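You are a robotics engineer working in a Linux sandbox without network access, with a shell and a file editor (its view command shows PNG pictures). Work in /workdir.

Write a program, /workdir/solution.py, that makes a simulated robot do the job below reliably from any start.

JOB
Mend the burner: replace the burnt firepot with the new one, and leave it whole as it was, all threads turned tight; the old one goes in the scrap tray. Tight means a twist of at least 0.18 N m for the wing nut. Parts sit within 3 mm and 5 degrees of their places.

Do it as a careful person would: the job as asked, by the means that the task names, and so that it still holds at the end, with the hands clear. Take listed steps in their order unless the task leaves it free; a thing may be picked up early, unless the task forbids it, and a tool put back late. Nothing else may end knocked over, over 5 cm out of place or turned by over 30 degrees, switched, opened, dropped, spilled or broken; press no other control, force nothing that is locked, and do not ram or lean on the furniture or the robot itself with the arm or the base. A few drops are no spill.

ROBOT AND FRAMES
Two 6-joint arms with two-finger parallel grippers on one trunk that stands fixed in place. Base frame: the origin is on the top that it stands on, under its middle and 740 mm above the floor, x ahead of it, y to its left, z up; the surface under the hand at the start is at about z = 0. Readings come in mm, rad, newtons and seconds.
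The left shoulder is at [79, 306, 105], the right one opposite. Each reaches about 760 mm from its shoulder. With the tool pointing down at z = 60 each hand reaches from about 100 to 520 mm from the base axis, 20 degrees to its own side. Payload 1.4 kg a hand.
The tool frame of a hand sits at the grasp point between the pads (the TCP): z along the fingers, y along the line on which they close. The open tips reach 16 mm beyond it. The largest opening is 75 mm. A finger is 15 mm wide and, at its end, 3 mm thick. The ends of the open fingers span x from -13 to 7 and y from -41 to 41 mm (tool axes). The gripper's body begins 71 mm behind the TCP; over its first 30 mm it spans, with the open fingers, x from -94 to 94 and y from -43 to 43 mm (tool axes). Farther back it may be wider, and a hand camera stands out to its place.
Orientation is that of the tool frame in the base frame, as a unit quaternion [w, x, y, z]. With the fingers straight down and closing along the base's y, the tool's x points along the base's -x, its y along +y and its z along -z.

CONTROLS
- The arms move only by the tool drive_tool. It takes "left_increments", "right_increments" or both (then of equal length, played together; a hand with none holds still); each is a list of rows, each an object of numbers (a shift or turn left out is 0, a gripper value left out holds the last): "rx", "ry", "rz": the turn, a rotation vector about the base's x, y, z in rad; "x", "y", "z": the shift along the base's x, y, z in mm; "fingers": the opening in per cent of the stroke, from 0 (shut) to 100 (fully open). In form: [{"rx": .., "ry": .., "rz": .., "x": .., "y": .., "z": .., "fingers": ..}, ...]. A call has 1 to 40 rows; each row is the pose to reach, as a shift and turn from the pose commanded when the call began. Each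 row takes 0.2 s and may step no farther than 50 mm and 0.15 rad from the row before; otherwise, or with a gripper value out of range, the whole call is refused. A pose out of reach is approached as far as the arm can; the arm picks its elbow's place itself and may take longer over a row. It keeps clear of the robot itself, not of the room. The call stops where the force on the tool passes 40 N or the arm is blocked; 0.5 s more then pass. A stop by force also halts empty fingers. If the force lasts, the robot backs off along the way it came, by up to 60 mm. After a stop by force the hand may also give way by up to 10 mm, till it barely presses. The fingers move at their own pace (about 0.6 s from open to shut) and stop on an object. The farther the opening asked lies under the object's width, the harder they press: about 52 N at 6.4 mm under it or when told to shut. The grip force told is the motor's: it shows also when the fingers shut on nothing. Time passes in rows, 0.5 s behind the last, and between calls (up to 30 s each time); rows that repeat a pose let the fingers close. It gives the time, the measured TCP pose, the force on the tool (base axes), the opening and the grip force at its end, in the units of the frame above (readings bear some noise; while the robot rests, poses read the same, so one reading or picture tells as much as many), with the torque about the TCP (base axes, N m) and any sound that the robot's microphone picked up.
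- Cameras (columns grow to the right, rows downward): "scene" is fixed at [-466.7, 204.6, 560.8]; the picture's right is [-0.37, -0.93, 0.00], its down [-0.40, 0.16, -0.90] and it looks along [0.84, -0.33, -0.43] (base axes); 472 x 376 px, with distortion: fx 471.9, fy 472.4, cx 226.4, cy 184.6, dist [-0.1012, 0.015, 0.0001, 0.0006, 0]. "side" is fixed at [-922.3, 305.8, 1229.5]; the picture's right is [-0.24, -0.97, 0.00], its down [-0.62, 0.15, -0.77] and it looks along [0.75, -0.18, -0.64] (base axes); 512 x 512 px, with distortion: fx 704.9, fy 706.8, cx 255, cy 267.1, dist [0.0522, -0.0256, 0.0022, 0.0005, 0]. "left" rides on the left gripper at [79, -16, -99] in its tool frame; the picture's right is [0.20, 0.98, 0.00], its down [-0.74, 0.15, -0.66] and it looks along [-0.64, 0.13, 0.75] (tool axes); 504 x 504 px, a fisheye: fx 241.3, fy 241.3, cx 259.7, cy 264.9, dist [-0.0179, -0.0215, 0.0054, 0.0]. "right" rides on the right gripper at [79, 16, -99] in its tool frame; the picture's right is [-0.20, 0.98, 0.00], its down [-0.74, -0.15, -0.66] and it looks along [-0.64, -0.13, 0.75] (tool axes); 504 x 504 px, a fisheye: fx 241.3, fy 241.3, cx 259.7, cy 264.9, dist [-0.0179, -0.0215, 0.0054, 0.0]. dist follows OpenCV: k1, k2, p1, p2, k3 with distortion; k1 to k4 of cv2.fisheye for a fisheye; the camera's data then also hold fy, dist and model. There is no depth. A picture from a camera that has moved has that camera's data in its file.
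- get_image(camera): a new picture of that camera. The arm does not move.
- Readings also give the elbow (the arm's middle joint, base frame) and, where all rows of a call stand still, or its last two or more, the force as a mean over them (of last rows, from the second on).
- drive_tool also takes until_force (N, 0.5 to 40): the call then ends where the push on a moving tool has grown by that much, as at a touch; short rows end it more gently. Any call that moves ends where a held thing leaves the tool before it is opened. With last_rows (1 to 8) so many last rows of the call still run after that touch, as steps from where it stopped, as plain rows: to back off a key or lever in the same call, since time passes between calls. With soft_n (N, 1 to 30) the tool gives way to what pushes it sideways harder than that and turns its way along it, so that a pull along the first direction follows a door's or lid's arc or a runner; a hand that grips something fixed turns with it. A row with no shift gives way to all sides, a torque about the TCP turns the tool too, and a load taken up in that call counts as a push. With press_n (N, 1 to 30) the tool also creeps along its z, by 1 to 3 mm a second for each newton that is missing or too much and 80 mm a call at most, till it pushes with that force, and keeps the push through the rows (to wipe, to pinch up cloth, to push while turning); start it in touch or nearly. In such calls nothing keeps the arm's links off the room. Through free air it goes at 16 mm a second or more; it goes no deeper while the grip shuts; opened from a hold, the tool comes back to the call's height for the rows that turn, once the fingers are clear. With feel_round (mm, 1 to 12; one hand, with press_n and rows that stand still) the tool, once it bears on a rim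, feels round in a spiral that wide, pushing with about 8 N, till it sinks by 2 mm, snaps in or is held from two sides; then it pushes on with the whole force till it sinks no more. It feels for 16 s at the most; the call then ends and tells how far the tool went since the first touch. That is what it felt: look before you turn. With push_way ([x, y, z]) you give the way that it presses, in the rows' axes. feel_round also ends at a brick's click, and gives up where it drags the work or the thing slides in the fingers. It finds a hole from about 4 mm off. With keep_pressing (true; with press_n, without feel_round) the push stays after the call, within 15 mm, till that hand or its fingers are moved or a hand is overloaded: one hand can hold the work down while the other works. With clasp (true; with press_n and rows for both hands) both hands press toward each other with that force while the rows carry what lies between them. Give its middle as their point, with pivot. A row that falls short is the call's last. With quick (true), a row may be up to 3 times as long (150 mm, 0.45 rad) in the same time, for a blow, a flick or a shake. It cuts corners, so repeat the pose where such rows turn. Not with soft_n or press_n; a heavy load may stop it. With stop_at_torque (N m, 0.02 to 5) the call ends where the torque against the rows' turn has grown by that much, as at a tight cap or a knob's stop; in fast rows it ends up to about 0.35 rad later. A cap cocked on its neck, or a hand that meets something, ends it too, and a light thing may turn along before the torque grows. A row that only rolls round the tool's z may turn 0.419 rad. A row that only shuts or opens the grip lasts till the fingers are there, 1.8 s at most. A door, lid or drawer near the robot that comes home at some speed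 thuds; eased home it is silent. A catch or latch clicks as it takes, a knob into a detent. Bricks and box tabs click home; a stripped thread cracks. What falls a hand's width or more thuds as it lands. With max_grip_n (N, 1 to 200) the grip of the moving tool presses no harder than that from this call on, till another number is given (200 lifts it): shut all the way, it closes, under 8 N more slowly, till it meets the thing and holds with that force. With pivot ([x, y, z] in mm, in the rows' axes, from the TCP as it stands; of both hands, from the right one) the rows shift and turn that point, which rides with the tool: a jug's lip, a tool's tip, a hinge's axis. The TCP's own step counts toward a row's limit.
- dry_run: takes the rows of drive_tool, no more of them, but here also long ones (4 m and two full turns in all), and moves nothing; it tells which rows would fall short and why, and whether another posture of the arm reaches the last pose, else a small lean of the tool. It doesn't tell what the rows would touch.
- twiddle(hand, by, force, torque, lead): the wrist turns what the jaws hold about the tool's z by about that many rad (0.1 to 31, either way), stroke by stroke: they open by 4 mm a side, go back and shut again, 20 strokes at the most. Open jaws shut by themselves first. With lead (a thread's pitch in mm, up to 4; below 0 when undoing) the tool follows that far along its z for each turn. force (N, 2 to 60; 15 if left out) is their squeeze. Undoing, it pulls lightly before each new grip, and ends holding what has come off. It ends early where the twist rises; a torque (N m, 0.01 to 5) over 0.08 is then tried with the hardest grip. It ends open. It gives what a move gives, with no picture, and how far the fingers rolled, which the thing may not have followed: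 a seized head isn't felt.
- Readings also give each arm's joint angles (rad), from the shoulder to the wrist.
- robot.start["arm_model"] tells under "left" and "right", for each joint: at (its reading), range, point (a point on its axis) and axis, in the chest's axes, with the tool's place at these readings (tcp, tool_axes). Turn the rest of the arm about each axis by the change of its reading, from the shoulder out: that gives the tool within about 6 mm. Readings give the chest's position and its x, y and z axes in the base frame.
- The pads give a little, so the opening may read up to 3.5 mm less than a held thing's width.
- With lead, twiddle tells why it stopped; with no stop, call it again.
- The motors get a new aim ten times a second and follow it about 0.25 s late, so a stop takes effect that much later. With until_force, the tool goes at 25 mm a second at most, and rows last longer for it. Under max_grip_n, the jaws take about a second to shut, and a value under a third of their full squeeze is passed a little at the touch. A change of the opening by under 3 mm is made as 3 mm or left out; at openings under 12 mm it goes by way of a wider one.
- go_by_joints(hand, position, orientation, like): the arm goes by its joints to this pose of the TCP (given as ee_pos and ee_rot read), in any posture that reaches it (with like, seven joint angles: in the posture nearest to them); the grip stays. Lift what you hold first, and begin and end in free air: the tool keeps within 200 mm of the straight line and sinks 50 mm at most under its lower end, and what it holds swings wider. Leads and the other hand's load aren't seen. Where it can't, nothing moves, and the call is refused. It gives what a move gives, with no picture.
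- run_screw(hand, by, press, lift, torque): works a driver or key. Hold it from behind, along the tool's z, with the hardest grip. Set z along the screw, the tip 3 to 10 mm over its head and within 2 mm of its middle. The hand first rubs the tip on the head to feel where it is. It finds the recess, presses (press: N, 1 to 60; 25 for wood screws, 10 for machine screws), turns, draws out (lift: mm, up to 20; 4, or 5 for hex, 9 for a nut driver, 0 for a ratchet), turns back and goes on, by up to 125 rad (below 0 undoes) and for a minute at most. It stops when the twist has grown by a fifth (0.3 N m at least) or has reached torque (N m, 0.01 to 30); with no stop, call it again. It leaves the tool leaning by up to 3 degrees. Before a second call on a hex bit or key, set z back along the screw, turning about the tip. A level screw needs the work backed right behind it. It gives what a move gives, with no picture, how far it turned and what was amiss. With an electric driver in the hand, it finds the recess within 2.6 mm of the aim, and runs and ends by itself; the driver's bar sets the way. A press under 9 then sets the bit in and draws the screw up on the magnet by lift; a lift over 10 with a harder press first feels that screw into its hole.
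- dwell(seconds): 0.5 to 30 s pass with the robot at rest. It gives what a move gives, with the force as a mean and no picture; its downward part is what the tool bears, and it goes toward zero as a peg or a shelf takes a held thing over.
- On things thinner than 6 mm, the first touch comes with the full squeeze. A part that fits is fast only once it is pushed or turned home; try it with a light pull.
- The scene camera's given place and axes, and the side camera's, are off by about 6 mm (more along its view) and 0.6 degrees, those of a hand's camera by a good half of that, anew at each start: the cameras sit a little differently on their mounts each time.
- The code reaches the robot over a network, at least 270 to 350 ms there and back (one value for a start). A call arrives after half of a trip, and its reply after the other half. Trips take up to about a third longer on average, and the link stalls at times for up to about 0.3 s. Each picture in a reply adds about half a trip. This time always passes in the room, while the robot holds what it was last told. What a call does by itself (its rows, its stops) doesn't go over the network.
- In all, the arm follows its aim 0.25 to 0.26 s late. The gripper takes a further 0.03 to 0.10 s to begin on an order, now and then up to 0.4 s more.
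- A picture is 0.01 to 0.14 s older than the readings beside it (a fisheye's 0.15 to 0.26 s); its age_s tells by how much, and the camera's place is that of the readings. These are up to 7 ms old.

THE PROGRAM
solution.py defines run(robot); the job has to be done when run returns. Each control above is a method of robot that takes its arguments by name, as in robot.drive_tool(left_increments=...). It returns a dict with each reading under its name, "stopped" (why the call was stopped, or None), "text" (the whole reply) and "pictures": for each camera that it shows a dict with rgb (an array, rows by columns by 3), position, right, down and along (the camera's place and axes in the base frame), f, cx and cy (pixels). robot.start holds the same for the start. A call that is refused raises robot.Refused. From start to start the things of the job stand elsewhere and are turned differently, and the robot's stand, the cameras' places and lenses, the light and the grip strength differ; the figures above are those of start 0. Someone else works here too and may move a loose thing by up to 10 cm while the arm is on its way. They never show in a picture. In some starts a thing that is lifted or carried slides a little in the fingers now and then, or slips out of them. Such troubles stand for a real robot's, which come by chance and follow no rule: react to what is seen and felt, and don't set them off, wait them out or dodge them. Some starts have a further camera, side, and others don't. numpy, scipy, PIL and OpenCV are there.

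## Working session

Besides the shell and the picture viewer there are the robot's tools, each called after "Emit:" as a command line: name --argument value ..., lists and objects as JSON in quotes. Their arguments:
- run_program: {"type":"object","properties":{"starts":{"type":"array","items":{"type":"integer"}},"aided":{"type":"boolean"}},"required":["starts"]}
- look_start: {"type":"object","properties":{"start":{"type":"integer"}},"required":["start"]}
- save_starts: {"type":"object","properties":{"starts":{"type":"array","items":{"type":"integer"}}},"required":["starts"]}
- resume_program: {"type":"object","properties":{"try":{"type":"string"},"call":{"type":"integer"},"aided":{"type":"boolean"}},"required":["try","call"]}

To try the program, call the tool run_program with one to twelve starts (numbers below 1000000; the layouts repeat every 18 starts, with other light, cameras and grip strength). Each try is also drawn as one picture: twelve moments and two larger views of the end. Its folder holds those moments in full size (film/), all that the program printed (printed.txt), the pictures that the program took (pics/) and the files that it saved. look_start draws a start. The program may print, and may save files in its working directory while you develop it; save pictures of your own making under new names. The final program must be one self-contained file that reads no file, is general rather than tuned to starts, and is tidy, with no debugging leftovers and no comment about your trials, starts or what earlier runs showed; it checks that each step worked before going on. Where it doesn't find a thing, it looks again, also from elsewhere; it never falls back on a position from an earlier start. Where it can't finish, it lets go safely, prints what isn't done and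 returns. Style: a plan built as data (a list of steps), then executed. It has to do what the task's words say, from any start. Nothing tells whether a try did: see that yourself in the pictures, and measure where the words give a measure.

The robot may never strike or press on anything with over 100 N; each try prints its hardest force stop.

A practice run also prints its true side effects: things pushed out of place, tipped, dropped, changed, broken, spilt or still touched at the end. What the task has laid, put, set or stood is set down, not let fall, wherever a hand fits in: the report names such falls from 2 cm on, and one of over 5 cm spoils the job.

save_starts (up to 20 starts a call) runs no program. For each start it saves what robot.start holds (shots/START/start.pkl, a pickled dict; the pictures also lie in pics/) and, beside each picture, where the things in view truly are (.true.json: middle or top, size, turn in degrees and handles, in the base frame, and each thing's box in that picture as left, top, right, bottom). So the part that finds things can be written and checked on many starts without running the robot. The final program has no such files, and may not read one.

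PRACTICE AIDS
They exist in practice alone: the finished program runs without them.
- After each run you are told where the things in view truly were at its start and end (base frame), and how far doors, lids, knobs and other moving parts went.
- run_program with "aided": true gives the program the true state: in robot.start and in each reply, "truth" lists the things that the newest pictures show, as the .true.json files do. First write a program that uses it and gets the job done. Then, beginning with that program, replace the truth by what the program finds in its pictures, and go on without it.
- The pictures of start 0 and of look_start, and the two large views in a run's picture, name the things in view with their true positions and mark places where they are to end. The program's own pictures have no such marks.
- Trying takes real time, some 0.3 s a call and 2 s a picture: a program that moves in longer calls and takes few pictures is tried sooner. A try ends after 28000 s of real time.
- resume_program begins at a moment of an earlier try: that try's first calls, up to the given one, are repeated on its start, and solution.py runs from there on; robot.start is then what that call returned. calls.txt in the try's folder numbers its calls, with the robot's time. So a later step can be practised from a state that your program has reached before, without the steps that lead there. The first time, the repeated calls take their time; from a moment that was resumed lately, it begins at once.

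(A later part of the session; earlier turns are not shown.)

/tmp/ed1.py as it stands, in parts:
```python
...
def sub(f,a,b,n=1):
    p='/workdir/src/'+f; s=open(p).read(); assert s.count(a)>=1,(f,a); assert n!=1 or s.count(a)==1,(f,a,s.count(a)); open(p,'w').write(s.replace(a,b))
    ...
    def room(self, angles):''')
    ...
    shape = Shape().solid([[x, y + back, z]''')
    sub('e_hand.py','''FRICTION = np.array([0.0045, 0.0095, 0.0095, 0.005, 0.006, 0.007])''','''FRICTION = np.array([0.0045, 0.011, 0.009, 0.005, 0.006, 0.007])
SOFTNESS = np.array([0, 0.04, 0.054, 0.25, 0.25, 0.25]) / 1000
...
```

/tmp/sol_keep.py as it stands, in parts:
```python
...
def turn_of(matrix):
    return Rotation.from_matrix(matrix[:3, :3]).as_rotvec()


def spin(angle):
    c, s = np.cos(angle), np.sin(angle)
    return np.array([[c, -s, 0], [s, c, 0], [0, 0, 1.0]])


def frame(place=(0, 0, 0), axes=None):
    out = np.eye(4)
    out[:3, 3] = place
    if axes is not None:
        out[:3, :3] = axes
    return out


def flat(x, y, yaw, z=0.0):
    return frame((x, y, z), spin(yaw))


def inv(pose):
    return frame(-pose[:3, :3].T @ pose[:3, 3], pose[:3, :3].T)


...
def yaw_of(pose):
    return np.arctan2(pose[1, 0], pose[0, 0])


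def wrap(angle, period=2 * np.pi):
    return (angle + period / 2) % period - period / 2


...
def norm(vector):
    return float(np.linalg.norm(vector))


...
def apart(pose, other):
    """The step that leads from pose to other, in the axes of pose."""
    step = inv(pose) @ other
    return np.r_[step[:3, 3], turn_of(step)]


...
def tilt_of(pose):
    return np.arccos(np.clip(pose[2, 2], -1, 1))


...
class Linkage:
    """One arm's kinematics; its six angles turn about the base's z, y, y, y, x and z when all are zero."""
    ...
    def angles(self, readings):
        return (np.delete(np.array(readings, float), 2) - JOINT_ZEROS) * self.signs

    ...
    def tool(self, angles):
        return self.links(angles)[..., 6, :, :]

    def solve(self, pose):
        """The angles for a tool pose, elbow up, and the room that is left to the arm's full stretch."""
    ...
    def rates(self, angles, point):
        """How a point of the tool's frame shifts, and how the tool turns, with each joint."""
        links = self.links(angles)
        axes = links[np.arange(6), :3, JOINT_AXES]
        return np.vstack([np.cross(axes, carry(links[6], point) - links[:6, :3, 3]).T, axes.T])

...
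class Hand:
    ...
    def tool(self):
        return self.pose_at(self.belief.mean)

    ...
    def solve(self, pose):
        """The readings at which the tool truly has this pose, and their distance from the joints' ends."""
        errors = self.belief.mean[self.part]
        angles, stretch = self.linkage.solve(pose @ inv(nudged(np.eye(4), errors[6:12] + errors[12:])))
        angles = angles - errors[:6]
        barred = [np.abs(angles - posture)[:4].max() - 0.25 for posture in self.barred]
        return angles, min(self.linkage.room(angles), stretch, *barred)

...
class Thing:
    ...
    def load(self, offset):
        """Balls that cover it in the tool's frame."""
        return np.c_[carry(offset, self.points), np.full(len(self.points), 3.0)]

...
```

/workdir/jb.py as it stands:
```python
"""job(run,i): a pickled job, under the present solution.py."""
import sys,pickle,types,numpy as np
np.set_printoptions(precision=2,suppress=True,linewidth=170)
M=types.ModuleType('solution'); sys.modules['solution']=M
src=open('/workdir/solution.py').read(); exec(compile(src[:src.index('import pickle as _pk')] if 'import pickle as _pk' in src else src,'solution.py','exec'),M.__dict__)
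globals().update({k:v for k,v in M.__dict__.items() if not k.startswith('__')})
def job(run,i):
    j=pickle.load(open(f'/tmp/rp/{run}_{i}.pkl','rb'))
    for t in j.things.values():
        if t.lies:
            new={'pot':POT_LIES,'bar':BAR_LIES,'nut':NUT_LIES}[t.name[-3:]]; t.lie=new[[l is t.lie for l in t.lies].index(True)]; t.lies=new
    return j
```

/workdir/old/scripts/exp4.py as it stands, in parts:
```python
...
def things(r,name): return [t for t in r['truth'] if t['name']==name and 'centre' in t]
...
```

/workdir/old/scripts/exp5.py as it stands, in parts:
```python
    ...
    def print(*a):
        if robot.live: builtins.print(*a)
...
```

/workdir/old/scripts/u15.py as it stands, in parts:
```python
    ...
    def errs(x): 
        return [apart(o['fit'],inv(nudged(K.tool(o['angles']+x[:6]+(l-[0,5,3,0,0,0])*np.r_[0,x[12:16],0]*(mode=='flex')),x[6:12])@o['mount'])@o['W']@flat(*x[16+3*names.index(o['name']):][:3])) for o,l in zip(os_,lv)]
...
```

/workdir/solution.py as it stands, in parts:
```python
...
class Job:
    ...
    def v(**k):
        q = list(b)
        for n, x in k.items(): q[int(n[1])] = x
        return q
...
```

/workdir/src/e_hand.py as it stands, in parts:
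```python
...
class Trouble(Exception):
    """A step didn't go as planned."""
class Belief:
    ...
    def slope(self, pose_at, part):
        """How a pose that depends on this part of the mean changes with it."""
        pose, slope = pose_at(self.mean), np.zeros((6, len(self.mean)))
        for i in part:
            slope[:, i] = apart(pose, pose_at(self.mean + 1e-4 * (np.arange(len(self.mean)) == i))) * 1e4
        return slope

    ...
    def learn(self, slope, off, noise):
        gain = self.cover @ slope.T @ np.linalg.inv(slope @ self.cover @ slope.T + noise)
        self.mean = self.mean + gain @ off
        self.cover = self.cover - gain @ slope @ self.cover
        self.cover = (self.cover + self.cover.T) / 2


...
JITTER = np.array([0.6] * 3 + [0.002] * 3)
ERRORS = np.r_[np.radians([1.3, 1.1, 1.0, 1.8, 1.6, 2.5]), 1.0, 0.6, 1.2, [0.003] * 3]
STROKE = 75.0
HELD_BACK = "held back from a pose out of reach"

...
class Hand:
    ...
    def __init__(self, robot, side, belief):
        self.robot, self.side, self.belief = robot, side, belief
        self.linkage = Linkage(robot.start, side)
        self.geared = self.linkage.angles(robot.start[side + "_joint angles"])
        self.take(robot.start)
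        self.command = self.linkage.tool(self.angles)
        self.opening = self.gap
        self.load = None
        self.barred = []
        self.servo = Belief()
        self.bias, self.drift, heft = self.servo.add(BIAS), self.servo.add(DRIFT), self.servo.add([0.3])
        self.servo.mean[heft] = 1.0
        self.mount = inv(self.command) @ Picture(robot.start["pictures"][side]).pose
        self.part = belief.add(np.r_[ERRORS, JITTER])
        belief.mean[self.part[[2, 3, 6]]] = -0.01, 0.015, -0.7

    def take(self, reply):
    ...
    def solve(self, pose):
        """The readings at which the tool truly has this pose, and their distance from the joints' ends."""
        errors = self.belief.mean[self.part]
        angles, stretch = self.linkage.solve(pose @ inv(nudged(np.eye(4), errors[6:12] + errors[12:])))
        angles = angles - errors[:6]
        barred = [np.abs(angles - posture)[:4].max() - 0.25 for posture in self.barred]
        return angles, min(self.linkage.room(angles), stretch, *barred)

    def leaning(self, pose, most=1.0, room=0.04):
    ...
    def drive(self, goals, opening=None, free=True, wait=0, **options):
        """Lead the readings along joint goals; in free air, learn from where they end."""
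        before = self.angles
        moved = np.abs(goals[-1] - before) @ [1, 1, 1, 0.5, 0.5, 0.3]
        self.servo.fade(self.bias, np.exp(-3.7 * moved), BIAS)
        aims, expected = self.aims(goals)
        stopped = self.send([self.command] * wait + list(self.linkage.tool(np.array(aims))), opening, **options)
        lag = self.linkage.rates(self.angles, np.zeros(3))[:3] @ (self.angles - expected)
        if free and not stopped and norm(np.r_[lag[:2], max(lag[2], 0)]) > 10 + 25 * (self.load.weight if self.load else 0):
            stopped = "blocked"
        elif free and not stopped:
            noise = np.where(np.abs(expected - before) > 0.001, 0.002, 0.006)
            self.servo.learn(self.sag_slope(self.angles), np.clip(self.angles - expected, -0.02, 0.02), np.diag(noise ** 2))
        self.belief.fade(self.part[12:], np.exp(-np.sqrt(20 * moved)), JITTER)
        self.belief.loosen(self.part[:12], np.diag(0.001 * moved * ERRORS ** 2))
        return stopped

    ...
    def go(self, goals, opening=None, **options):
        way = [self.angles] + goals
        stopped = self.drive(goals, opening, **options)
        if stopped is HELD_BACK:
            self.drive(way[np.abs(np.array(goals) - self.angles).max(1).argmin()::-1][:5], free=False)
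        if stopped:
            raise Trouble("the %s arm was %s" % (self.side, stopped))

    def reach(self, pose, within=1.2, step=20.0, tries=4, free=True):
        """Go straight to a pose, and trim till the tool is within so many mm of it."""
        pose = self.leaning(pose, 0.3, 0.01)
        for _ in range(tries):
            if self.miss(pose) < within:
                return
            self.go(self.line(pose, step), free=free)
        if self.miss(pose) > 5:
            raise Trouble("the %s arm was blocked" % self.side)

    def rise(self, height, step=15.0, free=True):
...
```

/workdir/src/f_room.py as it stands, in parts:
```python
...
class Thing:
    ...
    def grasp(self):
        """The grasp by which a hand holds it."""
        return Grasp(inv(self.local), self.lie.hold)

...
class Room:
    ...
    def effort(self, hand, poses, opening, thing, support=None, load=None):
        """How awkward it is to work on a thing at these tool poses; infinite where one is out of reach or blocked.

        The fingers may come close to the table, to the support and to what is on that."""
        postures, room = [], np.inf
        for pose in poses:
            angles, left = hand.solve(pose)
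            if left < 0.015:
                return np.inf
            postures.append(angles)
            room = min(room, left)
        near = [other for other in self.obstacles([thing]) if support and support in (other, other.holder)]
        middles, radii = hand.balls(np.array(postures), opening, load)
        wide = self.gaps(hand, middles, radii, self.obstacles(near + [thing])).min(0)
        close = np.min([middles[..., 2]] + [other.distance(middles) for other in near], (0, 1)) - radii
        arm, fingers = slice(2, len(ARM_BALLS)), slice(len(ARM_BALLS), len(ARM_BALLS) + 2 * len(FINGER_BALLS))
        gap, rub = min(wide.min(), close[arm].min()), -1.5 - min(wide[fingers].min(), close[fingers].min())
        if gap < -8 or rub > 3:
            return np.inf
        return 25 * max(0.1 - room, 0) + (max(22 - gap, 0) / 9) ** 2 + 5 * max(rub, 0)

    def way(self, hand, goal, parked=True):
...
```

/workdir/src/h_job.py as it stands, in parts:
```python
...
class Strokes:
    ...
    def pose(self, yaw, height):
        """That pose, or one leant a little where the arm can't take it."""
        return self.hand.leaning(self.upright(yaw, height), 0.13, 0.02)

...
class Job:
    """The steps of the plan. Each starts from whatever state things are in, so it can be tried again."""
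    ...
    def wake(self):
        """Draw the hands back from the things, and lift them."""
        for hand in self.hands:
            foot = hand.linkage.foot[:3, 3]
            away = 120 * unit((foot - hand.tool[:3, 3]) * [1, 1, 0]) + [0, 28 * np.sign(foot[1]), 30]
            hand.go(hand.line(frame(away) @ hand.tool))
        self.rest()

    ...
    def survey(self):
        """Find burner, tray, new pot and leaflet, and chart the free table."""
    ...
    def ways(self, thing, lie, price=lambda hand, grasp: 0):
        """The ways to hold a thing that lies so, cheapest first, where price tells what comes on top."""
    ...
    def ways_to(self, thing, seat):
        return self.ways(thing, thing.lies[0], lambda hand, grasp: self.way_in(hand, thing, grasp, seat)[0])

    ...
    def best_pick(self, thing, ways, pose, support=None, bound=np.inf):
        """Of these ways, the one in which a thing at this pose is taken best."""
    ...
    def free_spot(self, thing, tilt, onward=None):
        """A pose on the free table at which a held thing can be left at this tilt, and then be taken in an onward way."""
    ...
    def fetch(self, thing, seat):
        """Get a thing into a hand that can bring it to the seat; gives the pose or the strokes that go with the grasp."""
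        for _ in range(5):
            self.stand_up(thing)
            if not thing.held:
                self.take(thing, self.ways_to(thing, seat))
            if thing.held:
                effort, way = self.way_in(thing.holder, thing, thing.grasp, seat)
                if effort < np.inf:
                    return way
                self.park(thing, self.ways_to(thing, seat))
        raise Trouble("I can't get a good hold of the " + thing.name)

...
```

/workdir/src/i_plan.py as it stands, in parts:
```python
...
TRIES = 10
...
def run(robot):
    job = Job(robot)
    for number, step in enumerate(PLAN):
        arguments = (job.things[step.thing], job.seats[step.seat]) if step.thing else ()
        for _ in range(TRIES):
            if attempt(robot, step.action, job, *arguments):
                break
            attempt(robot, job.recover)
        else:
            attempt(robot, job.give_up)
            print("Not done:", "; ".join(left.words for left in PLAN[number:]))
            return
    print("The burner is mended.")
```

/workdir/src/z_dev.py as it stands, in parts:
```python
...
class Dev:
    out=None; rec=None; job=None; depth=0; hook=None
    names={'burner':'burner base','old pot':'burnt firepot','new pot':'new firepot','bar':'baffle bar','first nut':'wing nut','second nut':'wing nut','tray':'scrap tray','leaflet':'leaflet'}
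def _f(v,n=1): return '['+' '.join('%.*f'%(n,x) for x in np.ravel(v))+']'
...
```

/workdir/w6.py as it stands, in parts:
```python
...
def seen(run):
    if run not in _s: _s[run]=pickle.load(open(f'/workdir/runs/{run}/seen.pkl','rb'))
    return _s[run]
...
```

```bash
cd /workdir && cat replay.py; cat w6.py | head -30; ls runs/*/seen.pkl; ls *.py | tr '\n' ' '; sed -n 1,120p src/a_geom.py
```

```text
"""Replays a run offline with the solution.py it was made with; saves every sighting and the job's state after each trouble and step."""
import sys,os,pickle,numpy as np
def state(job):
    name=lambda h:None if h is None else getattr(h,'name',None) or h.side
    return dict(mean=job.eyes.belief.mean.copy(),cover=job.eyes.belief.cover.copy(),free=getattr(job,'free_table',getattr(job.eyes,'free_table',None)),busy=name(job.busy),
      hands={h.side:{k:getattr(h,k) for k in('geared','mount','command','opening','angles','gap')}|dict(load=name(h.load)) for h in job.hands},
      things={n:dict(holder=name(t.holder),local=t.local,pose=t.pose,found=t.found,lie=t.lies.index(t.lie) if getattr(t,'lies',0) else 0) for n,t in job.things.items()})
def replay(run,hook=None):
    os.makedirs(f'/tmp/replay/{run}',exist_ok=True); os.chdir(f'/tmp/replay/{run}')
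    G={}; exec(compile(open(f'/workdir/runs/{run}/solution.py').read(),'solution.py','exec'),G)
    G['REPLAY']=(f'/workdir/runs/{run}/log.pkl',10**6); D=G['Dev']; seen=[]; states={}
    def h(eyes,p,t,fits,before):
        seen.append(dict(i=len(D.rec.log)-1,name=t.name,side=p.hand.side,pose=eyes.view(p,t)[0],share=fits[0][1].share,camera=p.pose_at(eyes.belief.mean),state=state(D.job)))
        seen[-1]['state'].pop('cover'); seen[-1]['state'].pop('free')
    D.hook=h; old=G['note']
    def note(*a):
        if D.job is not None and hasattr(D.job,'busy') and (D.depth==0 or a[0] in('!!','taken','search','track_down','tip')): states[len(D.rec.log)-1]=state(D.job)|dict(at=a[0])
        old(*a)
    G['note']=note; td=getattr(G['Eyes'],'track_down',None); tracks=[]
    def td2(self,pictures,part,reach):
        tracks.append(dict(i=len(D.rec.log)-1,name=part.name,reach=reach,state=state(D.job),colours=list(getattr(part,'looks',None) or part.colours),pictures=[(p.call,p.hand.side,p.geared,p.gap) for p in pictures]))
        return td(self,pictures,part,reach)
    G['Eyes'].track_down=td2; look=G['Hand'].look
    def look2(self):
        p=look(self); p.call=len(D.rec.log)-1; p.geared=self.geared; p.gap=self.gap; return p
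    G['Hand'].look=look2
    drive=G['Hand'].drive; moves=[]
    def drive2(self,goals,opening=None,free=True,*a,**k):
        aims,exp=self.aims(goals); q0=self.angles; r=drive(self,goals,opening,free,*a,**k)
        moves.append(dict(i=len(D.rec.log)-1,side=self.side,free=free,stopped=r,load=self.load and self.load.name,aim=aims[-1],before=aims[-2] if len(aims)>1 else q0,q0=q0,q=self.angles,exp=exp,local=self.load and self.load.local)); return r
    G['Hand'].drive=drive2
    import io,contextlib
    try:
        with contextlib.redirect_stdout(io.StringIO()) as o: G['run'](None)
        if 'CRASH' in o.getvalue(): print('CRASH')
    except SystemExit: pass
    pickle.dump(dict(seen=seen,states=states,tracks=tracks,moves=moves),open(f'/workdir/runs/{run}/seen.pkl','wb'))
if __name__=='__main__':
    for r in sys.argv[1:]: replay(r); print(r,'done',flush=True)
from u1 import *
class R:
    def __init__(s,start): s.start=start
_s={}
def seen(run):
    if run not in _s: _s[run]=pickle.load(open(f'/workdir/runs/{run}/seen.pkl','rb'))
    return _s[run]
def restore(job,st):
    B=job.eyes.belief; B.mean=st['mean'].copy()
    if 'cover' in st: B.cover=st['cover'].copy()
    H={h.side:h for h in job.hands}
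    for k,v in st['hands'].items():
        for a,b in v.items():
            if a!='sag': setattr(H[k],a,b if a!='load' else job.things.get(b))
    for n,v in st['things'].items():
        t=job.things[n]; t.set(H.get(v['holder']) or job.things.get(v['holder']),v['local'],1.5,1); t.found=v['found']; t.lie=t.lies[v.get('lie',0)] if t.lies else None
def make(run,upto):
    L=logs(run); job=Job(R(L[0][2])); H={h.side:h for h in job.hands}
    for s in seen(run)['seen']:
        if s['i']>upto: break
        if s['share']<.42: continue
        restore(job,s['state']); p=H[s['side']].frame_picture(L[s['i']][2]['pictures'][s['side']])
        for part in job.things.values():
            if part.lies and job.things[s['name']] in (part,part.holder): job.eyes.note_looks(p,part)
    return job
def pics(job,run,idx):
    L=logs(run); H={h.side:h for h in job.hands}; out=[]
    for i in idx:
        s=[s for s in seen(run)['seen'] if s['i']==i][0]; restore(job,s['state']); out.append(H[s['side']].frame_picture(L[i][2]['pictures'][s['side']]))
    return out
runs/012_start0/seen.pkl
runs/012_start11/seen.pkl
runs/012_start2/seen.pkl
runs/012_start3/seen.pkl
runs/012_start5/seen.pkl
runs/012_start9/seen.pkl
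runs/013_start19/seen.pkl
runs/013_start22/seen.pkl
runs/013_start25/seen.pkl
runs/013_start26/seen.pkl
runs/013_start28/seen.pkl
runs/013_start30/seen.pkl
runs/013_start31/seen.pkl
runs/013_start32/seen.pkl
runs/013_start33/seen.pkl
runs/013_start34/seen.pkl
runs/014_start11/seen.pkl
runs/014_start2/seen.pkl
runs/014_start37/seen.pkl
runs/014_start38/seen.pkl
runs/014_start40/seen.pkl
runs/014_start42/seen.pkl
runs/014_start43/seen.pkl
runs/014_start44/seen.pkl
runs/014_start46/seen.pkl
runs/014_start49/seen.pkl
runs/014_start50/seen.pkl
runs/014_start9/seen.pkl
runs/015_start38/seen.pkl
runs/015_start42/seen.pkl
runs/015_start59/seen.pkl
cs.py dev.py fake.py fake2.py jb.py mkset.py replay.py rp.py show_truth.py solution.py tcase.py u1.py u7.py w1.py w5.py w6.py import itertools
from collections import namedtuple

import cv2
import numpy as np
from scipy import ndimage
from scipy.linalg import block_diag
from scipy.spatial import ConvexHull
from scipy.spatial.transform import Rotation

# ---------------------------------------------------------------- frames

UP = np.array([0.0, 0.0, 1.0])
DOWN = np.diag([-1.0, 1.0, -1.0])


def turn(vector):
    return cv2.Rodrigues(np.array(vector, float))[0]


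def turn_of(matrix):
    return Rotation.from_matrix(matrix[:3, :3]).as_rotvec()


def spin(angle):
    c, s = np.cos(angle), np.sin(angle)
    return np.array([[c, -s, 0], [s, c, 0], [0, 0, 1.0]])


def frame(place=(0, 0, 0), axes=None):
    out = np.eye(4)
    out[:3, 3] = place
    if axes is not None:
        out[:3, :3] = axes
    return out


def flat(x, y, yaw, z=0.0):
    return frame((x, y, z), spin(yaw))


def inv(pose):
    return frame(-pose[:3, :3].T @ pose[:3, 3], pose[:3, :3].T)


def raised(pose, height):
    return frame((0, 0, height)) @ pose


def withdrawn(tool, distance):
    """A tool's pose drawn back, as nearly upward as the planes of its fingers allow."""
    across = tool[:3, 1]
    return frame(distance * unit(UP - across * across[2])) @ tool


def carry(pose, points):
    return np.asarray(points, float) @ pose[:3, :3].T + pose[:3, 3]


def yaw_of(pose):
    return np.arctan2(pose[1, 0], pose[0, 0])


def wrap(angle, period=2 * np.pi):
    return (angle + period / 2) % period - period / 2


def first(items):
    return items[0]


def norm(vector):
    return float(np.linalg.norm(vector))


def unit(vectors):
    vectors = np.asarray(vectors, float)
    return vectors / np.maximum(np.linalg.norm(vectors, axis=-1, keepdims=True), 1e-9)


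def nudged(pose, step):
    """The pose shifted by step[:3] and turned by step[3:], both in its own axes."""
    return pose @ frame(step[:3], turn(step[3:]))


def apart(pose, other):
    """The step that leads from pose to other, in the axes of pose."""
    step = inv(pose) @ other
    return np.r_[step[:3, 3], turn_of(step)]


def between(pose, other, share):
    return nudged(pose, apart(pose, other) * share)


def tilt_of(pose):
    return np.arccos(np.clip(pose[2, 2], -1, 1))


# ---------------------------------------------------------------- pictures

class Picture:
    """One picture with its lens; pose is the camera's frame as the robot tells it."""

    def __init__(self, data):
        self.rgb = np.ascontiguousarray(data["rgb"], np.uint8)
        axes = np.array([data["right"], data["down"], data["along"]], float).T
        self.pose = frame(data["position"], Rotation.from_matrix(axes).as_matrix())
        self.focal = np.array([data["f"], data.get("fy", data["f"])], float)
        self.middle = np.array([data["cx"], data["cy"]], float)
        self.dist = np.r_[np.array(data.get("dist", []), float), np.zeros(5)][:5]
        self.fisheye = data.get("model") == "fisheye"
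        self.height, self.width = self.rgb.shape[:2]
        self.light = cv2.GaussianBlur((self.rgb.astype(np.float32) / 255) ** 1.4, (0, 0), 0.6)
        self.tone = 255 * np.sqrt(self.light + 0.002)

    def pixels(self, points):
        """Pixels of points given in the camera's frame."""
        x, y, z = np.moveaxis(np.asarray(points, float), -1, 0)
        k = self.dist
```

```bash
cd /workdir && cat > /tmp/q4.py <<'E'
import pickle,numpy as np,sys,glob,os
sys.path.insert(0,'/workdir')
from jb import *
D={}
for f in sorted(glob.glob('/workdir/runs/01[345]_start*/seen.pkl')):
    run=f.split('/')[-2]; L=pickle.load(open(f.replace('seen','log'),'rb')); S=pickle.load(open(f,'rb'))['seen']
    if 'truth' not in L[0][2]: continue
    T={}
    for t in L[0][2]['truth']:
        if t['name']=='burner base': T['burner']=flat(*t['centre'][:2],np.radians(t['yaw']),0)@frame((0,-15,0))
        if t['name']=='scrap tray' and 'centre' in t: T['tray']=flat(*t['centre'][:2],np.radians(t['yaw']),0)
        if t['name']=='new firepot': T['new pot']=flat(*t['centre'][:2],np.radians(t['yaw']),0)
    for s in S:
        if s['name'] in T and s['share']>.7 and s['state']['things'][s['name']]['holder'] is None:
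            h=s['state']['hands'][s['side']]; lk=Linkage(L[0][2],s['side']); read=lk.tool(h['geared'])
            c=[T[s['name']]@flat(0,0,a)@inv(s['pose'])@inv(h['mount']) for a in (0,np.pi)]
            true=min(c,key=lambda P:norm(apart(read,P)[3:]))
            if norm(true[:3,3]-read[:3,3])<60: D.setdefault((run,s['side']),[lk.__dict__,[]])[1].append((s['i'],s['name'],h['geared'],true,h['load'],s['camera']@inv(h['mount'])))
    del L
pickle.dump(D,open('/tmp/errs.pkl','wb')); print({k:len(v[1]) for k,v in D.items()})
E
./py /tmp/q4.py | cut -c1-1500
```

```text
{('013_start19', 'left'): 11, ('013_start22', 'left'): 7, ('013_start25', 'left'): 4, ('013_start26', 'right'): 5, ('013_start28', 'left'): 23, ('013_start30', 'right'): 5, ('013_start31', 'left'): 20, ('013_start32', 'left'): 3, ('013_start33', 'right'): 4, ('013_start33', 'left'): 5, ('013_start34', 'right'): 14, ('014_start11', 'left'): 45, ('014_start2', 'left'): 13, ('014_start2', 'right'): 42, ('014_start37', 'left'): 3, ('014_start38', 'left'): 2, ('014_start38', 'right'): 17, ('014_start40', 'left'): 21, ('014_start40', 'right'): 27, ('014_start42', 'right'): 53, ('014_start43', 'left'): 62, ('014_start43', 'right'): 25, ('014_start44', 'right'): 28, ('014_start46', 'left'): 36, ('014_start46', 'right'): 4, ('014_start49', 'left'): 27, ('014_start49', 'right'): 39, ('014_start50', 'left'): 20, ('014_start50', 'right'): 66, ('014_start9', 'right'): 54, ('015_start38', 'left'): 11, ('015_start38', 'right'): 38, ('015_start42', 'right'): 22, ('015_start59', 'right'): 31}
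```

```bash
cd /workdir && cat > /tmp/q5.py <<'E'
import pickle,numpy as np,sys
sys.path.insert(0,'/workdir')
from jb import *
D=pickle.load(open('/tmp/errs.pkl','rb'))
for k,(d,v) in D.items():
    if len(v)<13: continue
    lk=Linkage.__new__(Linkage); lk.__dict__=d
    E=[];Q=[];B=[]
    for i,n,q,true,load,bel in v:
        read=lk.tool(q); dq=lk.solve(true)[0]-q
        R=spin(-q[0]); E.append(np.r_[R@(true[:3,3]-read[:3,3]),np.degrees(R@turn_of(true[:3,:3]@read[:3,:3].T))]); Q.append(np.degrees(dq)); B.append(norm(bel[:3,3]-true[:3,3]))
    E=np.array(E);Q=np.array(Q)
    np.set_printoptions(precision=1)
    print(k[0][-7:],k[1][0],len(v),'cart',np.median(E,0),'sd',E.std(0),'| dq',np.median(Q,0),'sd',Q.std(0),'bel %.0f'%np.median(B))
E
./py /tmp/q5.py
```

```text
start28 l 23 cart [ 4.4 -7.  -3.3 -3.9 -4.3 -6.6] sd [4.3 7.  2.9 0.3 0.2 0.2] | dq [ 0.5 -4.   2.9 -3.4 -3.7 -7.2] sd [1.9 0.3 0.3 0.3 0.3 1.8] bel 20
start31 l 20 cart [ 2.1 -1.5 -2.   0.4 -0.  -1.1] sd [1.  1.3 0.8 0.2 0.2 0.1] | dq [-0.5  0.4 -0.  -0.4  0.4 -0.6] sd [0.2 0.3 0.3 0.2 0.1 0.2] bel 13
start34 r 14 cart [-3.  -9.6 -4.  -1.1  3.5  1.2] sd [0.6 0.4 1.  0.1 0.1 0.1] | dq [-1.1  2.7 -2.4  3.2 -1.1  2.3] sd [0.1 0.3 0.4 0.2 0.1 0.2] bel 11
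start11 l 45 cart [-0.5 -0.  -1.9  0.8  0.5  2.5] sd [2.  1.9 0.5 0.2 0.1 0.1] | dq [-0.1  0.   0.4  0.1  0.8  2.6] sd [0.4 0.3 0.4 0.2 0.1 0.4] bel 4
_start2 l 13 cart [-6.   8.7 -5.6  1.7  2.6 -2.9] sd [1.1 0.7 0.8 0.2 0.1 0.1] | dq [ 0.6  1.6 -1.1  2.2  1.6 -3.5] sd [0.1 0.2 0.3 0.1 0.2 0.1] bel 6
_start2 r 42 cart [-1.7 -0.1  0.   1.8 -0.2 -0.6] sd [1.  1.9 1.6 0.4 0.3 0.4] | dq [-0.9 -0.5  0.6 -0.3  1.8  0.3] sd [0.4 0.3 0.4 0.4 0.5 0.4] bel 6
start38 r 17 cart [-0.8  0.1  1.6  1.8 -0.2 -0.7] sd [0.6 0.6 0.8 0.2 0.1 0.1] | dq [-0.9 -0.5  0.5 -0.2  1.8  0.3] sd [0.1 0.1 0.1 0.2 0.2 0.1] bel 5
start40 l 21 cart [ 1.2  6.7 -4.9  5.2  1.  -3.1] sd [1.4 2.2 2.  0.3 0.2 0.2] | dq [-1.5  1.5 -1.2  0.9  5.2 -1.6] sd [0.2 0.2 0.5 0.3 0.3 0.2] bel 6
start40 r 27 cart [-7.1 -0.  -7.2  2.2  2.  -0.6] sd [1.2 1.5 2.6 0.3 0.3 0.2] | dq [-1.2  0.2  1.   0.6  2.1  0.5] sd [0.2 0.3 0.5 0.3 0.3 0.3] bel 7
start42 r 53 cart [-0.3 -1.4 -0.4 -1.2  0.8 -0.9] sd [1.1 1.3 1.4 0.3 0.3 0.2] | dq [ 0.3  0.8 -0.8  0.9 -1.3 -1.1] sd [0.2 0.5 0.9 0.7 0.2 0.2] bel 3
start43 l 62 cart [ 4.5 -9.2 -0.3  1.2 -3.6  0.4] sd [1.9 5.1 2.2 0.6 0.3 0.2] | dq [-2.6 -2.2  2.1 -3.7  1.2  2.9] sd [1.  0.6 0.6 0.8 0.5 1. ] bel 14
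start43 r 25 cart [-1.1 12.8 -8.1  3.5 -1.5 -2.7] sd [1.  4.2 3.4 0.3 0.5 0.4] | dq [ 0.3 -2.2  5.2 -4.8  2.7 -3.7] sd [0.7 0.7 1.6 1.2 0.4 0.8] bel 17
start44 r 28 cart [ -0.9 -13.6   5.1  -1.1   2.2   2.4] sd [2.  3.5 0.7 0.3 0.3 0.1] | dq [-1.9  1.6 -2.8  3.5 -1.1  4.3] sd [0.8 0.3 0.2 0.2 0.3 0.8] bel 12
start46 l 36 cart [ 4.2 -8.1  0.  -3.7 -4.  -7. ] sd [5.1 6.5 3.2 0.6 0.4 0.2] | dq [-0.5 -3.7  2.5 -3.1 -3.5 -6.6] sd [1.9 0.4 0.6 0.5 0.3 1.8] bel 17
start49 l 27 cart [ 2.5 -0.3 -2.1  0.4 -0.1 -1. ] sd [7.7 7.  0.8 0.3 0.3 3.3] | dq [-0.2  0.6 -0.2 -0.3  0.4 -0.7] sd [1.2 2.1 2.4 0.6 0.5 4.4] bel 10
start49 r 39 cart [-21.4 -27.3  -4.6   1.1   6.3  -9.6] sd [10.4 11.5  3.3  0.4  0.5  2.7] | dq [-5.1  2.9 -3.6  6.9  0.6 -4.4] sd [1.9 1.9 3.1 1.2 0.3 1.4] bel 21
start50 l 20 cart [ 3.4 -5.7 -1.9  0.9 -2.   3.4] sd [2.8 2.  1.1 0.4 0.2 0.1] | dq [-1.5 -1.5  1.6 -2.1  0.9  4.9] sd [0.6 0.6 0.4 0.4 0.3 0.6] bel 10
start50 r 66 cart [ 2.5  2.6 -0.9 -1.2 -1.4  0.2] sd [4.  2.9 1.1 0.3 0.4 0.8] | dq [ 1.3 -0.7  0.9 -1.6 -1.2 -1.1] sd [0.6 1.  1.  0.4 0.3 1.3] bel 8
_start9 r 54 cart [-6.6 -5.4 -3.2  1.7  2.5 -0.9] sd [2.9 2.6 1.9 0.2 0.3 0.1] | dq [-2.1  1.  -0.3  1.8  1.7  1.2] sd [0.6 0.5 0.9 0.4 0.2 0.5] bel 8
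start38 r 38 cart [-1.6  0.3  0.2  1.5 -0.1 -0.7] sd [0.7 2.5 2.3 0.3 0.3 0.5] | dq [-0.8 -0.5  0.9 -0.5  1.5  0.1] sd [0.5 0.4 0.5 0.4 0.4 0.5] bel 5
start42 r 22 cart [-0.  -1.3 -0.8 -1.3  0.9 -0.8] sd [0.9 0.9 2.  0.4 0.4 0.3] | dq [ 0.4  1.  -1.   0.9 -1.5 -1.1] sd [0.1 0.6 1.3 1.1 0.2 0.2] bel 3
start59 r 31 cart [-0.8 -1.6 -0.1 -1.5  0.9 -0.2] sd [1.  1.5 0.9 0.5 0.2 0.1] | dq [ 0.4  0.9 -1.3  1.4 -1.6 -0.5] sd [0.1 0.4 0.7 0.5 0.4 0.2] bel 2
```

```bash
cd /workdir && cat > /tmp/q6.py <<'E'
import pickle,numpy as np,sys
sys.path.insert(0,'/workdir')
from jb import *
from scipy.optimize import least_squares
D=pickle.load(open('/tmp/errs.pkl','rb')); np.set_printoptions(precision=1)
G={}
for (run,side),(d,v) in D.items(): G.setdefault((int(run.split('start')[1])%18,side),[]).extend((d,x) for x in v)
es=[]
for k,v in sorted(G.items()):
    if len(v)<13: continue
    lks=[]
    for d,x in v: lk=Linkage.__new__(Linkage); lk.__dict__=d; lks.append(lk)
    def res(e): return np.r_[np.concatenate([apart(lk.tool(x[2]+e[:6]),x[3])*[1,1,1,150,150,150] for lk,(d,x) in zip(lks,v)])]
    r=least_squares(res,np.zeros(6),loss='soft_l1',f_scale=1.5); e=r.x; es.append(e); lk=lks[0]
    q0=np.array([0,0.43,-0.27,-0.16,0,0.]); R=res(e).reshape(-1,6)
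    print(k,len(v),np.degrees(e),'res',np.median(abs(R),0),'at start',lk.tool(q0+e)[:3,3]-lk.tool(q0)[:3,3])
es=np.array(es); print('sd',np.degrees(es.std(0)),'mean',np.degrees(es.mean(0))); print(np.corrcoef(es.T))
def f(q):
    J=lk.rates(q,np.zeros(3))[:3]; return (es@J.T).ravel()
r=least_squares(f,q0); print(r.x.round(2),lk.tool(r.x)[:3,3]-lk.foot[:3,3],f(r.x).reshape(-1,3).std(0),f(q0).reshape(-1,3).std(0),f(q0).reshape(-1,3).mean(0))
E
./py /tmp/q6.py
```

```text
(1, 'left') 14 [-0.2 -0.1  0.2 -0.1  1.2  0.9] res [1.  0.8 0.2 0.1 0.2 0.1] at start [-0.7  1.5 -0.1]
(2, 'left') 26 [ 0.7  1.1 -0.2  1.6  1.3 -3.7] res [0.8 1.6 1.3 0.6 0.4 0.4] at start [-5.7 10.7 -3.9]
(2, 'right') 97 [-0.8 -0.5  0.7 -0.3  1.7  0.1] res [1.2 0.4 0.6 0.3 0.5 0.2] at start [-1.4  0.1 -0.1]
(4, 'left') 28 [-1.6  1.2 -0.6  0.5  5.1 -1.5] res [1.1 0.7 1.8 0.6 0.3 0.3] at start [ 1.1  6.4 -3.2]
(4, 'right') 27 [-1.1  0.4  0.8  0.9  2.1  0.4] res [0.8 0.5 1.1 0.5 0.7 0.3] at start [-6.5 -0.3 -4.1]
(5, 'right') 31 [ 0.4  0.7 -1.   1.2 -1.6 -0.6] res [1.4 0.6 0.5 0.3 0.5 0.1] at start [-0.7 -1.5  0.7]
(6, 'right') 75 [ 0.3  0.7 -0.7  0.8 -1.3 -1. ] res [1.2 0.7 1.  0.5 0.4 0.2] at start [-0.7 -1.3 -1. ]
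(7, 'left') 66 [-2.5 -2.   2.1 -3.5  1.4  2.8] res [2.6 1.3 2.2 0.3 1.3 0.5] at start [  5.7 -12.8   0.9]
(7, 'right') 25 [ 0.3 -1.9  4.7 -4.4  2.7 -3.6] res [0.7 1.  0.8 0.4 0.8 0.2] at start [-0.7 12.3 -9.6]
(8, 'right') 33 [-1.5  1.6 -2.8  3.3 -1.1  3.9] res [1.9 1.  0.3 0.4 0.4 0.2] at start [ -3.1 -15.    4. ]
(9, 'right') 54 [-2.1  1.  -0.3  1.8  1.7  1.1] res [0.6 1.1 0.3 0.4 0.5 0.2] at start [-6.3 -7.9 -2.9]
(10, 'left') 59 [ 0.  -3.9  2.8 -3.2 -3.6 -6.9] res [4.8 0.8 0.6 0.6 0.5 0.4] at start [ 1.5 -5.   9.5]
(11, 'left') 45 [-0.1  0.   0.4  0.   0.8  2.5] res [1.8 0.6 0.5 0.2 0.2 0.2] at start [-1.6 -0.3 -1.5]
(13, 'left') 47 [-0.4  0.5 -0.2 -0.3  0.3 -0.7] res [0.9 1.  0.6 0.5 0.3 0.4] at start [ 2.3 -0.5 -2.2]
(13, 'right') 39 [-4.7  2.  -1.9  6.2  0.5 -4.6] res [1.9 4.8 1.3 0.4 0.5 1.3] at start [-18.2 -21.2   1.8]
(14, 'left') 23 [-1.5 -1.2  1.5 -2.2  0.9  4.9] res [1.8 0.9 1.4 0.5 0.4 0.2] at start [  2.8 -10.2  -0.5]
(14, 'right') 66 [ 1.2 -0.7  0.9 -1.6 -1.2 -1.1] res [1.9 0.4 0.4 0.4 0.6 0.3] at start [ 2.9  4.3 -0.6]
(16, 'right') 14 [-1.1  2.6 -2.4  3.2 -1.   2.2] res [0.3 0.6 0.4 0.2 0.3 0.2] at start [ -3.5 -11.   -3.2]
sd [1.4 1.6 1.8 2.5 1.9 3. ] mean [-0.8  0.1  0.2  0.2  0.6 -0.3]
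[[ 1.  -0.3  0.3 -0.5 -0.3 -0.2]
 [-0.3  1.  -0.9  0.9  0.2  0.2]
 [ 0.3 -0.9  1.  -0.9  0.2 -0.3]
 [-0.5  0.9 -0.9  1.  -0.1  0. ]
 [-0.3  0.2  0.2 -0.1  1.   0.1]
 [-0.2  0.2 -0.3  0.   0.1  1. ]]
[-0.3 -0.9 -0.  -0.1  0.9 -0.9] [ 75.7 134.2 289.8] [2.3 3.1 2.8] [5.1 8.8 3.8] [-1.8 -3.  -1.1]
```

```bash
cd /workdir && cat > /tmp/q7.py <<'E'
import pickle,numpy as np,glob
np.set_printoptions(precision=2,suppress=True,linewidth=170)
n=0
for f in sorted(glob.glob('/workdir/runs/01[345]_start*/seen.pkl')):
    S=pickle.load(open(f,'rb')); M=[m for m in S.get('moves',[]) if m['free'] and m['stopped'] in (None,'blocked')]; n+=len(M)
    for m in [m for m in M if m['exp'][3]-m['q'][3]>.022][:4]: print(f.split('/')[-2],m['i'],m['side'],m['load'],m['q'],'%.3f'%(m['exp'][3]-m['q'][3]),m['stopped'])
print(n)
E
./py /tmp/q7.py | tail -40; grep -h "blocked" -B3 runs/017_start8[78]/notes.txt runs/016_start78/notes.txt | cut -c1-150
```

```text
013_start22 167 right None [ 1.99 -0.59  0.38 -0.15 -0.11  1.26] 0.070 None
013_start22 173 right None [ 1.26 -0.41  0.69 -0.3   0.11 -1.47] 0.028 None
013_start26 252 right None [ 1.03  0.34 -0.28 -0.12  0.05 -1.47] 0.024 None
013_start26 337 right None [ 0.91  0.37 -0.43 -0.12  0.05 -1.61] 0.038 None
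013_start26 343 right None [ 0.81  0.75 -0.7  -0.19  0.04 -1.58] 0.075 None
013_start26 345 right None [ 0.83  0.6  -0.53 -0.31  0.01 -1.68] 0.057 None
013_start28 224 right old pot [ 1.2   0.96 -0.81 -1.05  0.33  0.2 ] 0.034 None
013_start28 280 left None [-0.64  0.79 -0.64 -0.91  0.27  0.41] 0.051 None
013_start28 282 left None [-0.64  0.8  -0.77 -0.83  0.27  0.4 ] 0.038 None
013_start28 330 right None [ 0.56  0.56 -0.27 -1.1  -0.2  -0.28] 0.041 None
013_start33 1 left None [ 0.01 -0.37  0.35 -0.05 -0.   -0.01] 0.091 None
013_start34 340 right None [-0.07 -0.31 -0.06 -0.19 -0.1  -0.02] 0.115 None
014_start11 214 left None [-0.61  0.25 -0.2  -0.11 -0.03  1.67] 0.035 None
014_start11 216 left None [-0.75  0.4  -0.42 -0.11 -0.02 -0.22] 0.028 None
014_start11 218 left None [-0.85  0.27 -0.24 -0.11 -0.01 -1.54] 0.025 None
014_start11 220 left None [-0.61  0.35 -0.03 -0.31 -0.02  1.45] 0.027 None
014_start43 250 left None [-0.56 -0.58  1.18 -1.29  0.28 -0.76] 0.024 None
014_start43 252 left None [-0.61 -0.57  1.2  -1.35  0.37 -0.74] 0.040 None
014_start43 253 left None [-0.61 -0.57  1.2  -1.35  0.37 -0.75] 0.044 None
014_start43 254 left None [-0.61 -0.56  1.2  -1.35  0.37 -0.75] 0.042 None
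014_start44 43 right None [ 0.99  0.15  0.03 -0.22  0.05 -1.43] 0.033 None
014_start46 270 left old pot [-0.59  0.07  0.62 -0.29  0.53 -0.79] 0.086 None
014_start49 207 left None [-0.59  0.03  0.38 -0.47 -0.09  1.87] 0.032 None
014_start49 208 left None [-0.59  0.04  0.37 -0.46 -0.09  1.86] 0.022 None
014_start49 219 left None [-0.59  0.04  0.44 -0.56 -0.09  1.87] 0.031 None
014_start49 221 left None [-0.6   0.04  0.44 -0.56 -0.07  1.89] 0.030 None
015_start59 324 right None [ 0.14  0.56 -0.68 -0.13 -0.    1.51] 0.023 None
015_start59 356 right None [ 0.14  0.54 -0.64 -0.15 -0.    1.58] 0.025 None
3846
464 1054       way left vias 2 gap 9 
466 1059       see first nut OK ex0.61/35/c1 el0.63/37/c1/0.56 d [-2.5 0.0 1.1 0.1 -0.1 -0.7] at [290.0 -56.0 0.8 116.0 0.1] err [7 -8 1 -1] tilt0 
466 1059      aim left first nut 1.80
467 1061        !! Trouble('the left arm was blocked')
--
471 1070       way left vias 0 gap 9 
473 1071       see first nut OK ex0.66/36/c1 d [-0.4 1.5 -0.0 0.1 -0.0 -0.6] at [289.7 -56.4 0.7 115.5 0.2] err [7 -8 1 -1] tilt0 
473 1071      aim left first nut 1.80
474 1073        !! Trouble('the left arm was blocked')
--
302 734    pick bar
302 734     come_to right bar 57 53
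303 735      way right vias 0 gap 26 
304 739      !! Trouble('the right arm was blocked')
--
257 645      reach miss 1.8 [1.2 0.0 2.6] F[0 -1 1] 
258 645      see new pot OK ex0.64/85/c1 d [-0.6 -0.1 1.0 -0.2 0.2 -0.1] at [643.2 -203.1 1.3 131.6 0.4]  
258 645     aim right new pot 1.10
259 647       !! Trouble('the right arm was blocked')
```

```bash
cd /workdir && cp -r src old/v6b && cat > /tmp/e1.py <<'E'
import sys; sys.path.insert(0,'/tmp')
from ed1 import sub
sub('e_hand.py','ERRORS = np.r_[np.radians([1.3, 1.1, 1.0, 1.8, 1.6, 2.5]), 1.0, 0.6, 1.2, [0.003] * 3]',
 'ERRORS = np.r_[np.radians([2.0, 2.2, 2.4, 3.4, 2.2, 3.0]), 1.0, 0.6, 1.2, [0.003] * 3]\nWANDER = 0.032 * np.r_[np.radians([1.3, 1.1, 1.0, 1.8, 1.6, 2.5]), ERRORS[6:]]')
sub('e_hand.py','''        belief.mean[self.part[[2, 3, 6]]] = -0.01, 0.015, -0.7
''','''        belief.mean[self.part[6]] = -0.7
        # The joints' offsets turn the tool by some degrees, but shift it by no more than some mm.
        belief.learn(belief.slope(self.pose_at, self.part)[:3], np.zeros(3), np.diag([6.0, 11.0, 4.5]) ** 2)
''')
sub('e_hand.py','np.diag(0.001 * moved * ERRORS ** 2)','np.diag(moved * WANDER ** 2)')
E
python3 /tmp/e1.py; cat > sv.py <<'E'
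"""sv.py SRC RUN...: replays only wake and survey of logged runs under the given sources; prints the errors of the found things."""
import sys,glob,pickle,numpy as np,os
np.set_printoptions(precision=1,suppress=True,linewidth=170)
G={}; exec(compile('\n'.join(open(f).read() for f in sorted(glob.glob(sys.argv[1]+'/[a-i]_*.py'))),'s','exec'),G); globals().update(G)
tot=[]
for run in sys.argv[2:]:
    L=pickle.load(open(f'/workdir/runs/{run}/log.pkl','rb'))[:60]
    class R:
        start=L[0][2]; i=0
        def __getattr__(s,n):
            def call(**k): s.i+=1; assert L[s.i][0]==n; return L[s.i][2]
            return call
    j=Job(R()); j.wake(); j.survey(); out=[]
    for t in L[0][2]['truth']:
        n={'burner base':'burner','scrap tray':'tray','new firepot':'new pot','leaflet':'leaflet'}.get(t['name'])
        if n and 'centre' in t and n!='leaflet':
            T=flat(*t['centre'][:2],np.radians(t['yaw']),0)@frame((0,-15*(n=='burner'),0)); P=j.things[n].pose
            out.append(np.r_[norm(P[:2,3]-T[:2,3]),np.degrees(abs(wrap(yaw_of(P)-yaw_of(T),np.pi)))])
    tot.append(np.ravel(out)); print(run,np.ravel(out),'e3',np.degrees([j.eyes.belief.mean[h.part[3]] for h in j.hands]),j.things['leaflet'].known,flush=True)
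print(np.mean(tot,0))
E
R="017_start84 017_start85 017_start86 017_start87 017_start88 017_start90 017_start91 017_start92 017_start93 017_start94 017_start95 014_start43 014_start44 014_start46 014_start49"; time (./py sv.py old/v6b $R > /tmp/sv_old.txt 2>&1 & ./py sv.py src $R > /tmp/sv_new.txt 2>&1; wait); cat /tmp/sv_old.txt /tmp/sv_new.txt
```

```text
017_start84 [4.5 0.3 7.8 1.3 6.1 0.9] e3 [1. 2.] True
017_start85 [ 9.3  2.  12.9  1.8 21.6  1.5] e3 [0.9 5.7] True
017_start86 [5.4 0.  7.  1.1 5.  0.7] e3 [-0.2 -0.4] True
017_start87 [5.8 0.8 4.3 0.8 6.  1.4] e3 [-2.4  1.2] True
017_start88 [ 7.2  0.9  7.8  0.5 15.9  0.4] e3 [0.4 2.9] True
017_start90 [1.4 0.1 2.  0.3 4.3 0. ] e3 [1.2 1.1] True
017_start91 [2.6 0.2 3.6 0.8 1.1 0.3] e3 [1.3 1.3] True
017_start92 [ 7.2  1.3  7.3  1.2 13.9  0.4] e3 [3.5 0.6] True
017_start93 [5.9 0.7 8.7 0.8 9.  1.1] e3 [2.4 3.1] True
017_start94 [ 4.5  0.5  5.7  0.3 14.7  1. ] e3 [0.9 1.9] True
017_start95 [2.1 0.2 2.5 0.  6.6 0.4] e3 [-0.3  1.1] True
014_start43 [11.2  0.1 11.   0.4  7.3  0.7] e3 [-2.2 -0.8] True
014_start44 [ 8.5  2.4 23.6  2.5 19.8  3.3] e3 [-4.   1.9] True
014_start46 [ 14.    1.3 100.8   3.1  16.4   0.8] e3 [-2.5  0.9] True
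014_start49 [ 9.1  1.8 10.7  1.9 17.8  1.1] e3 [1.1 5.7] True
[ 6.6  0.8 14.4  1.1 11.   0.9]
017_start84 [3.  0.4 6.9 1.3 5.8 1. ] e3 [0.4 1.7] True
017_start85 [ 7.7  1.8 10.2  1.6 18.4  1.3] e3 [0.3 6.4] True
017_start86 [5.7 0.  7.5 1.  5.6 0.7] e3 [-0.8 -0.5] True
017_start87 [3.9 0.3 3.  0.4 5.6 1.2] e3 [-2.7  1.1] True
017_start88 [ 5.6  0.8  6.1  0.5 12.7  0.2] e3 [0. 3.] True
017_start90 [2.4 0.2 2.6 0.1 4.5 0. ] e3 [1.2 1.4] True
017_start91 [3.3 0.2 2.4 0.7 1.4 0.1] e3 [1.2 1.1] True
017_start92 [3.1 0.9 3.8 0.8 7.7 0. ] e3 [3.5 0.5] True
017_start93 [3.6 0.9 7.3 1.1 9.3 1.3] e3 [2.2 3.1] True
017_start94 [ 6.3  0.8  7.7  0.1 16.3  0.1] e3 [1.  1.5] True
017_start95 [2.  0.1 2.5 0.  6.2 0.3] e3 [-0.7  1.2] True
014_start43 [10.7  0.   9.7  0.7  7.7  0.7] e3 [-2.7 -1.6] True
014_start44 [ 8.   2.2 22.2  1.7 18.1  3. ] e3 [-4.3  2.3] True
014_start46 [ 11.4   1.4 100.    2.8  14.8   0.7] e3 [-3.   0.9] True
014_start49 [ 7.2  1.5  7.6  1.7 13.6  0.8] e3 [0.5 6.5] True
[ 5.6  0.8 13.3  1.   9.9  0.8]
real	5m22.054s
user	9m58.033s
sys	0m7.078s
```

```bash
cd /workdir && cat > /tmp/e1.py <<'E'
import sys; sys.path.insert(0,'/tmp')
from ed1 import sub
sub('e_hand.py','''        return angles, min(self.linkage.room(angles), stretch, *barred)
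''','''        # The wrist's end stop acts on its true angle, whose offset grows as the arm stretches.
        wrist = self.linkage.high[3] - angles[3] - errors[3] * max(1.2 * (angles[1] - angles[2]), 1)
        return angles, min(self.linkage.room(angles), stretch, wrist, *barred)
''')
sub('e_hand.py','''        self.barred = []
''','''        self.barred, self.missed = [], []
''')
sub('e_hand.py','''        if stopped:
            raise Trouble("the %s arm was %s" % (self.side, stopped))
''','''        if stopped == BLOCKED:
            self.missed.append(goals[-1])
        if stopped:
            raise Trouble("the %s arm was %s" % (self.side, stopped))
''')
sub('e_hand.py','''            raise Trouble("the %s arm was blocked" % self.side)
''','''            self.missed.append(self.solve(pose)[0])
            raise Trouble("the %s arm was %s" % (self.side, BLOCKED))
''')
sub('e_hand.py','stopped = "blocked"','stopped = BLOCKED')
sub('e_hand.py','HELD_BACK = "held back from a pose out of reach"','BLOCKED, HELD_BACK = "blocked", "held back from a pose out of reach"')
sub('f_room.py','''        return 25 * max(0.1 - room, 0) + (max(22 - gap, 0) / 9) ** 2 + 5 * max(rub, 0)
''','''        misses = sum(np.abs(np.array(postures) - missed)[:, :4].max(1).min() < 0.2 for missed in hand.missed)
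        return 25 * max(0.1 - room, 0) + (max(22 - gap, 0) / 9) ** 2 + 5 * max(rub, 0) + 8 * misses
''')
sub('h_job.py','''                if effort < np.inf:
                    return way
''','''                if effort < 15 or effort < 15 + self.ways_to(thing, seat)[0].cost:
                    return way
''')
sub('i_plan.py','''        for _ in range(TRIES):
''','''        for hand in job.hands:
            hand.missed.clear()
        for _ in range(TRIES):
''')
E
python3 /tmp/e1.py; ./build.sh final; cat > /tmp/q1.py <<'E'
import pickle,numpy as np,sys
sys.path.insert(0,'/workdir')
from jb import *
j=job('017_start85',225); h=j.hands[1]; pot=j.things['old pot']; seat=j.seats['tray']
for x in j.hands: x.missed=[]
for w in j.ways_to(pot,seat)[:12]: print('  ',w.hand.side,round(w.cost,1),round(180-np.degrees(tilt_of(w.grasp.pose))), round(j.best_pick(pot,[w],pot.pose,pot.holder).cost,1))
e=j.best_pick(pot,j.ways(pot,pot.lie),pot.pose,pot.holder); print(e.cost,e.hand.side)
j=job('017_start90',161); h=j.hands[0]; bar=j.things['bar']
for x in j.hands: x.missed=[]
for n,t in j.things.items(): print(n,t.pose[:3,3],np.degrees(yaw_of(t.pose)).round())
ws=j.ways_to(bar,j.seats['pillars']); print([(w.hand.side[0],round(w.cost,1)) for w in ws[:8]])
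print(j.free_spot(bar,(0,0),ws)[:3,3], j.free_spot(bar,(0,0))[:3,3])
img=np.clip(j.eyes.free_table*2,0,255).astype(np.uint8)[::-1,::-1]; cv2.imwrite('/workdir/pics/z.png',cv2.resize(img,None,fx=4,fy=4,interpolation=0))
E
./py /tmp/q1.py
```

```text
   right 0.9 16 inf
   right 0.9 16 inf
   right 1.4 24 inf
   right 1.4 24 inf
   right 1.9 33 inf
   right 1.9 33 inf
   right 1.9 33 inf
   right 1.9 33 1.9
   right 2.1 24 inf
   right 2.1 24 2.1
   right 2.4 42 inf
   right 2.4 42 inf
1.0 left
burner [235.95  80.56   1.88] -59.0
old pot [236.1   80.65  23.87] -59.0
new pot [ 290.51 -145.23   -3.86] 48.0
bar [237.48  79.62 126.01] -59.0
first nut [294.94 423.32   1.22] 59.0
second nut [370.35 -24.4    2.06] -150.0
tray [ 459.79 -186.29   -1.72] 11.0
leaflet [528. 184.   0.] -40.0
stand [0. 0. 0.] 0.0
[('l', np.float64(0.0)), ('l', np.float64(1.2)), ('l', np.float64(2.3)), ('r', np.float64(2.8)), ('l', np.float64(2.8)), ('r', np.float64(2.9)), ('r', np.float64(3.3)), ('r', np.float64(3.3))]
[320. 525.   0.] [320. 525.   0.]
```

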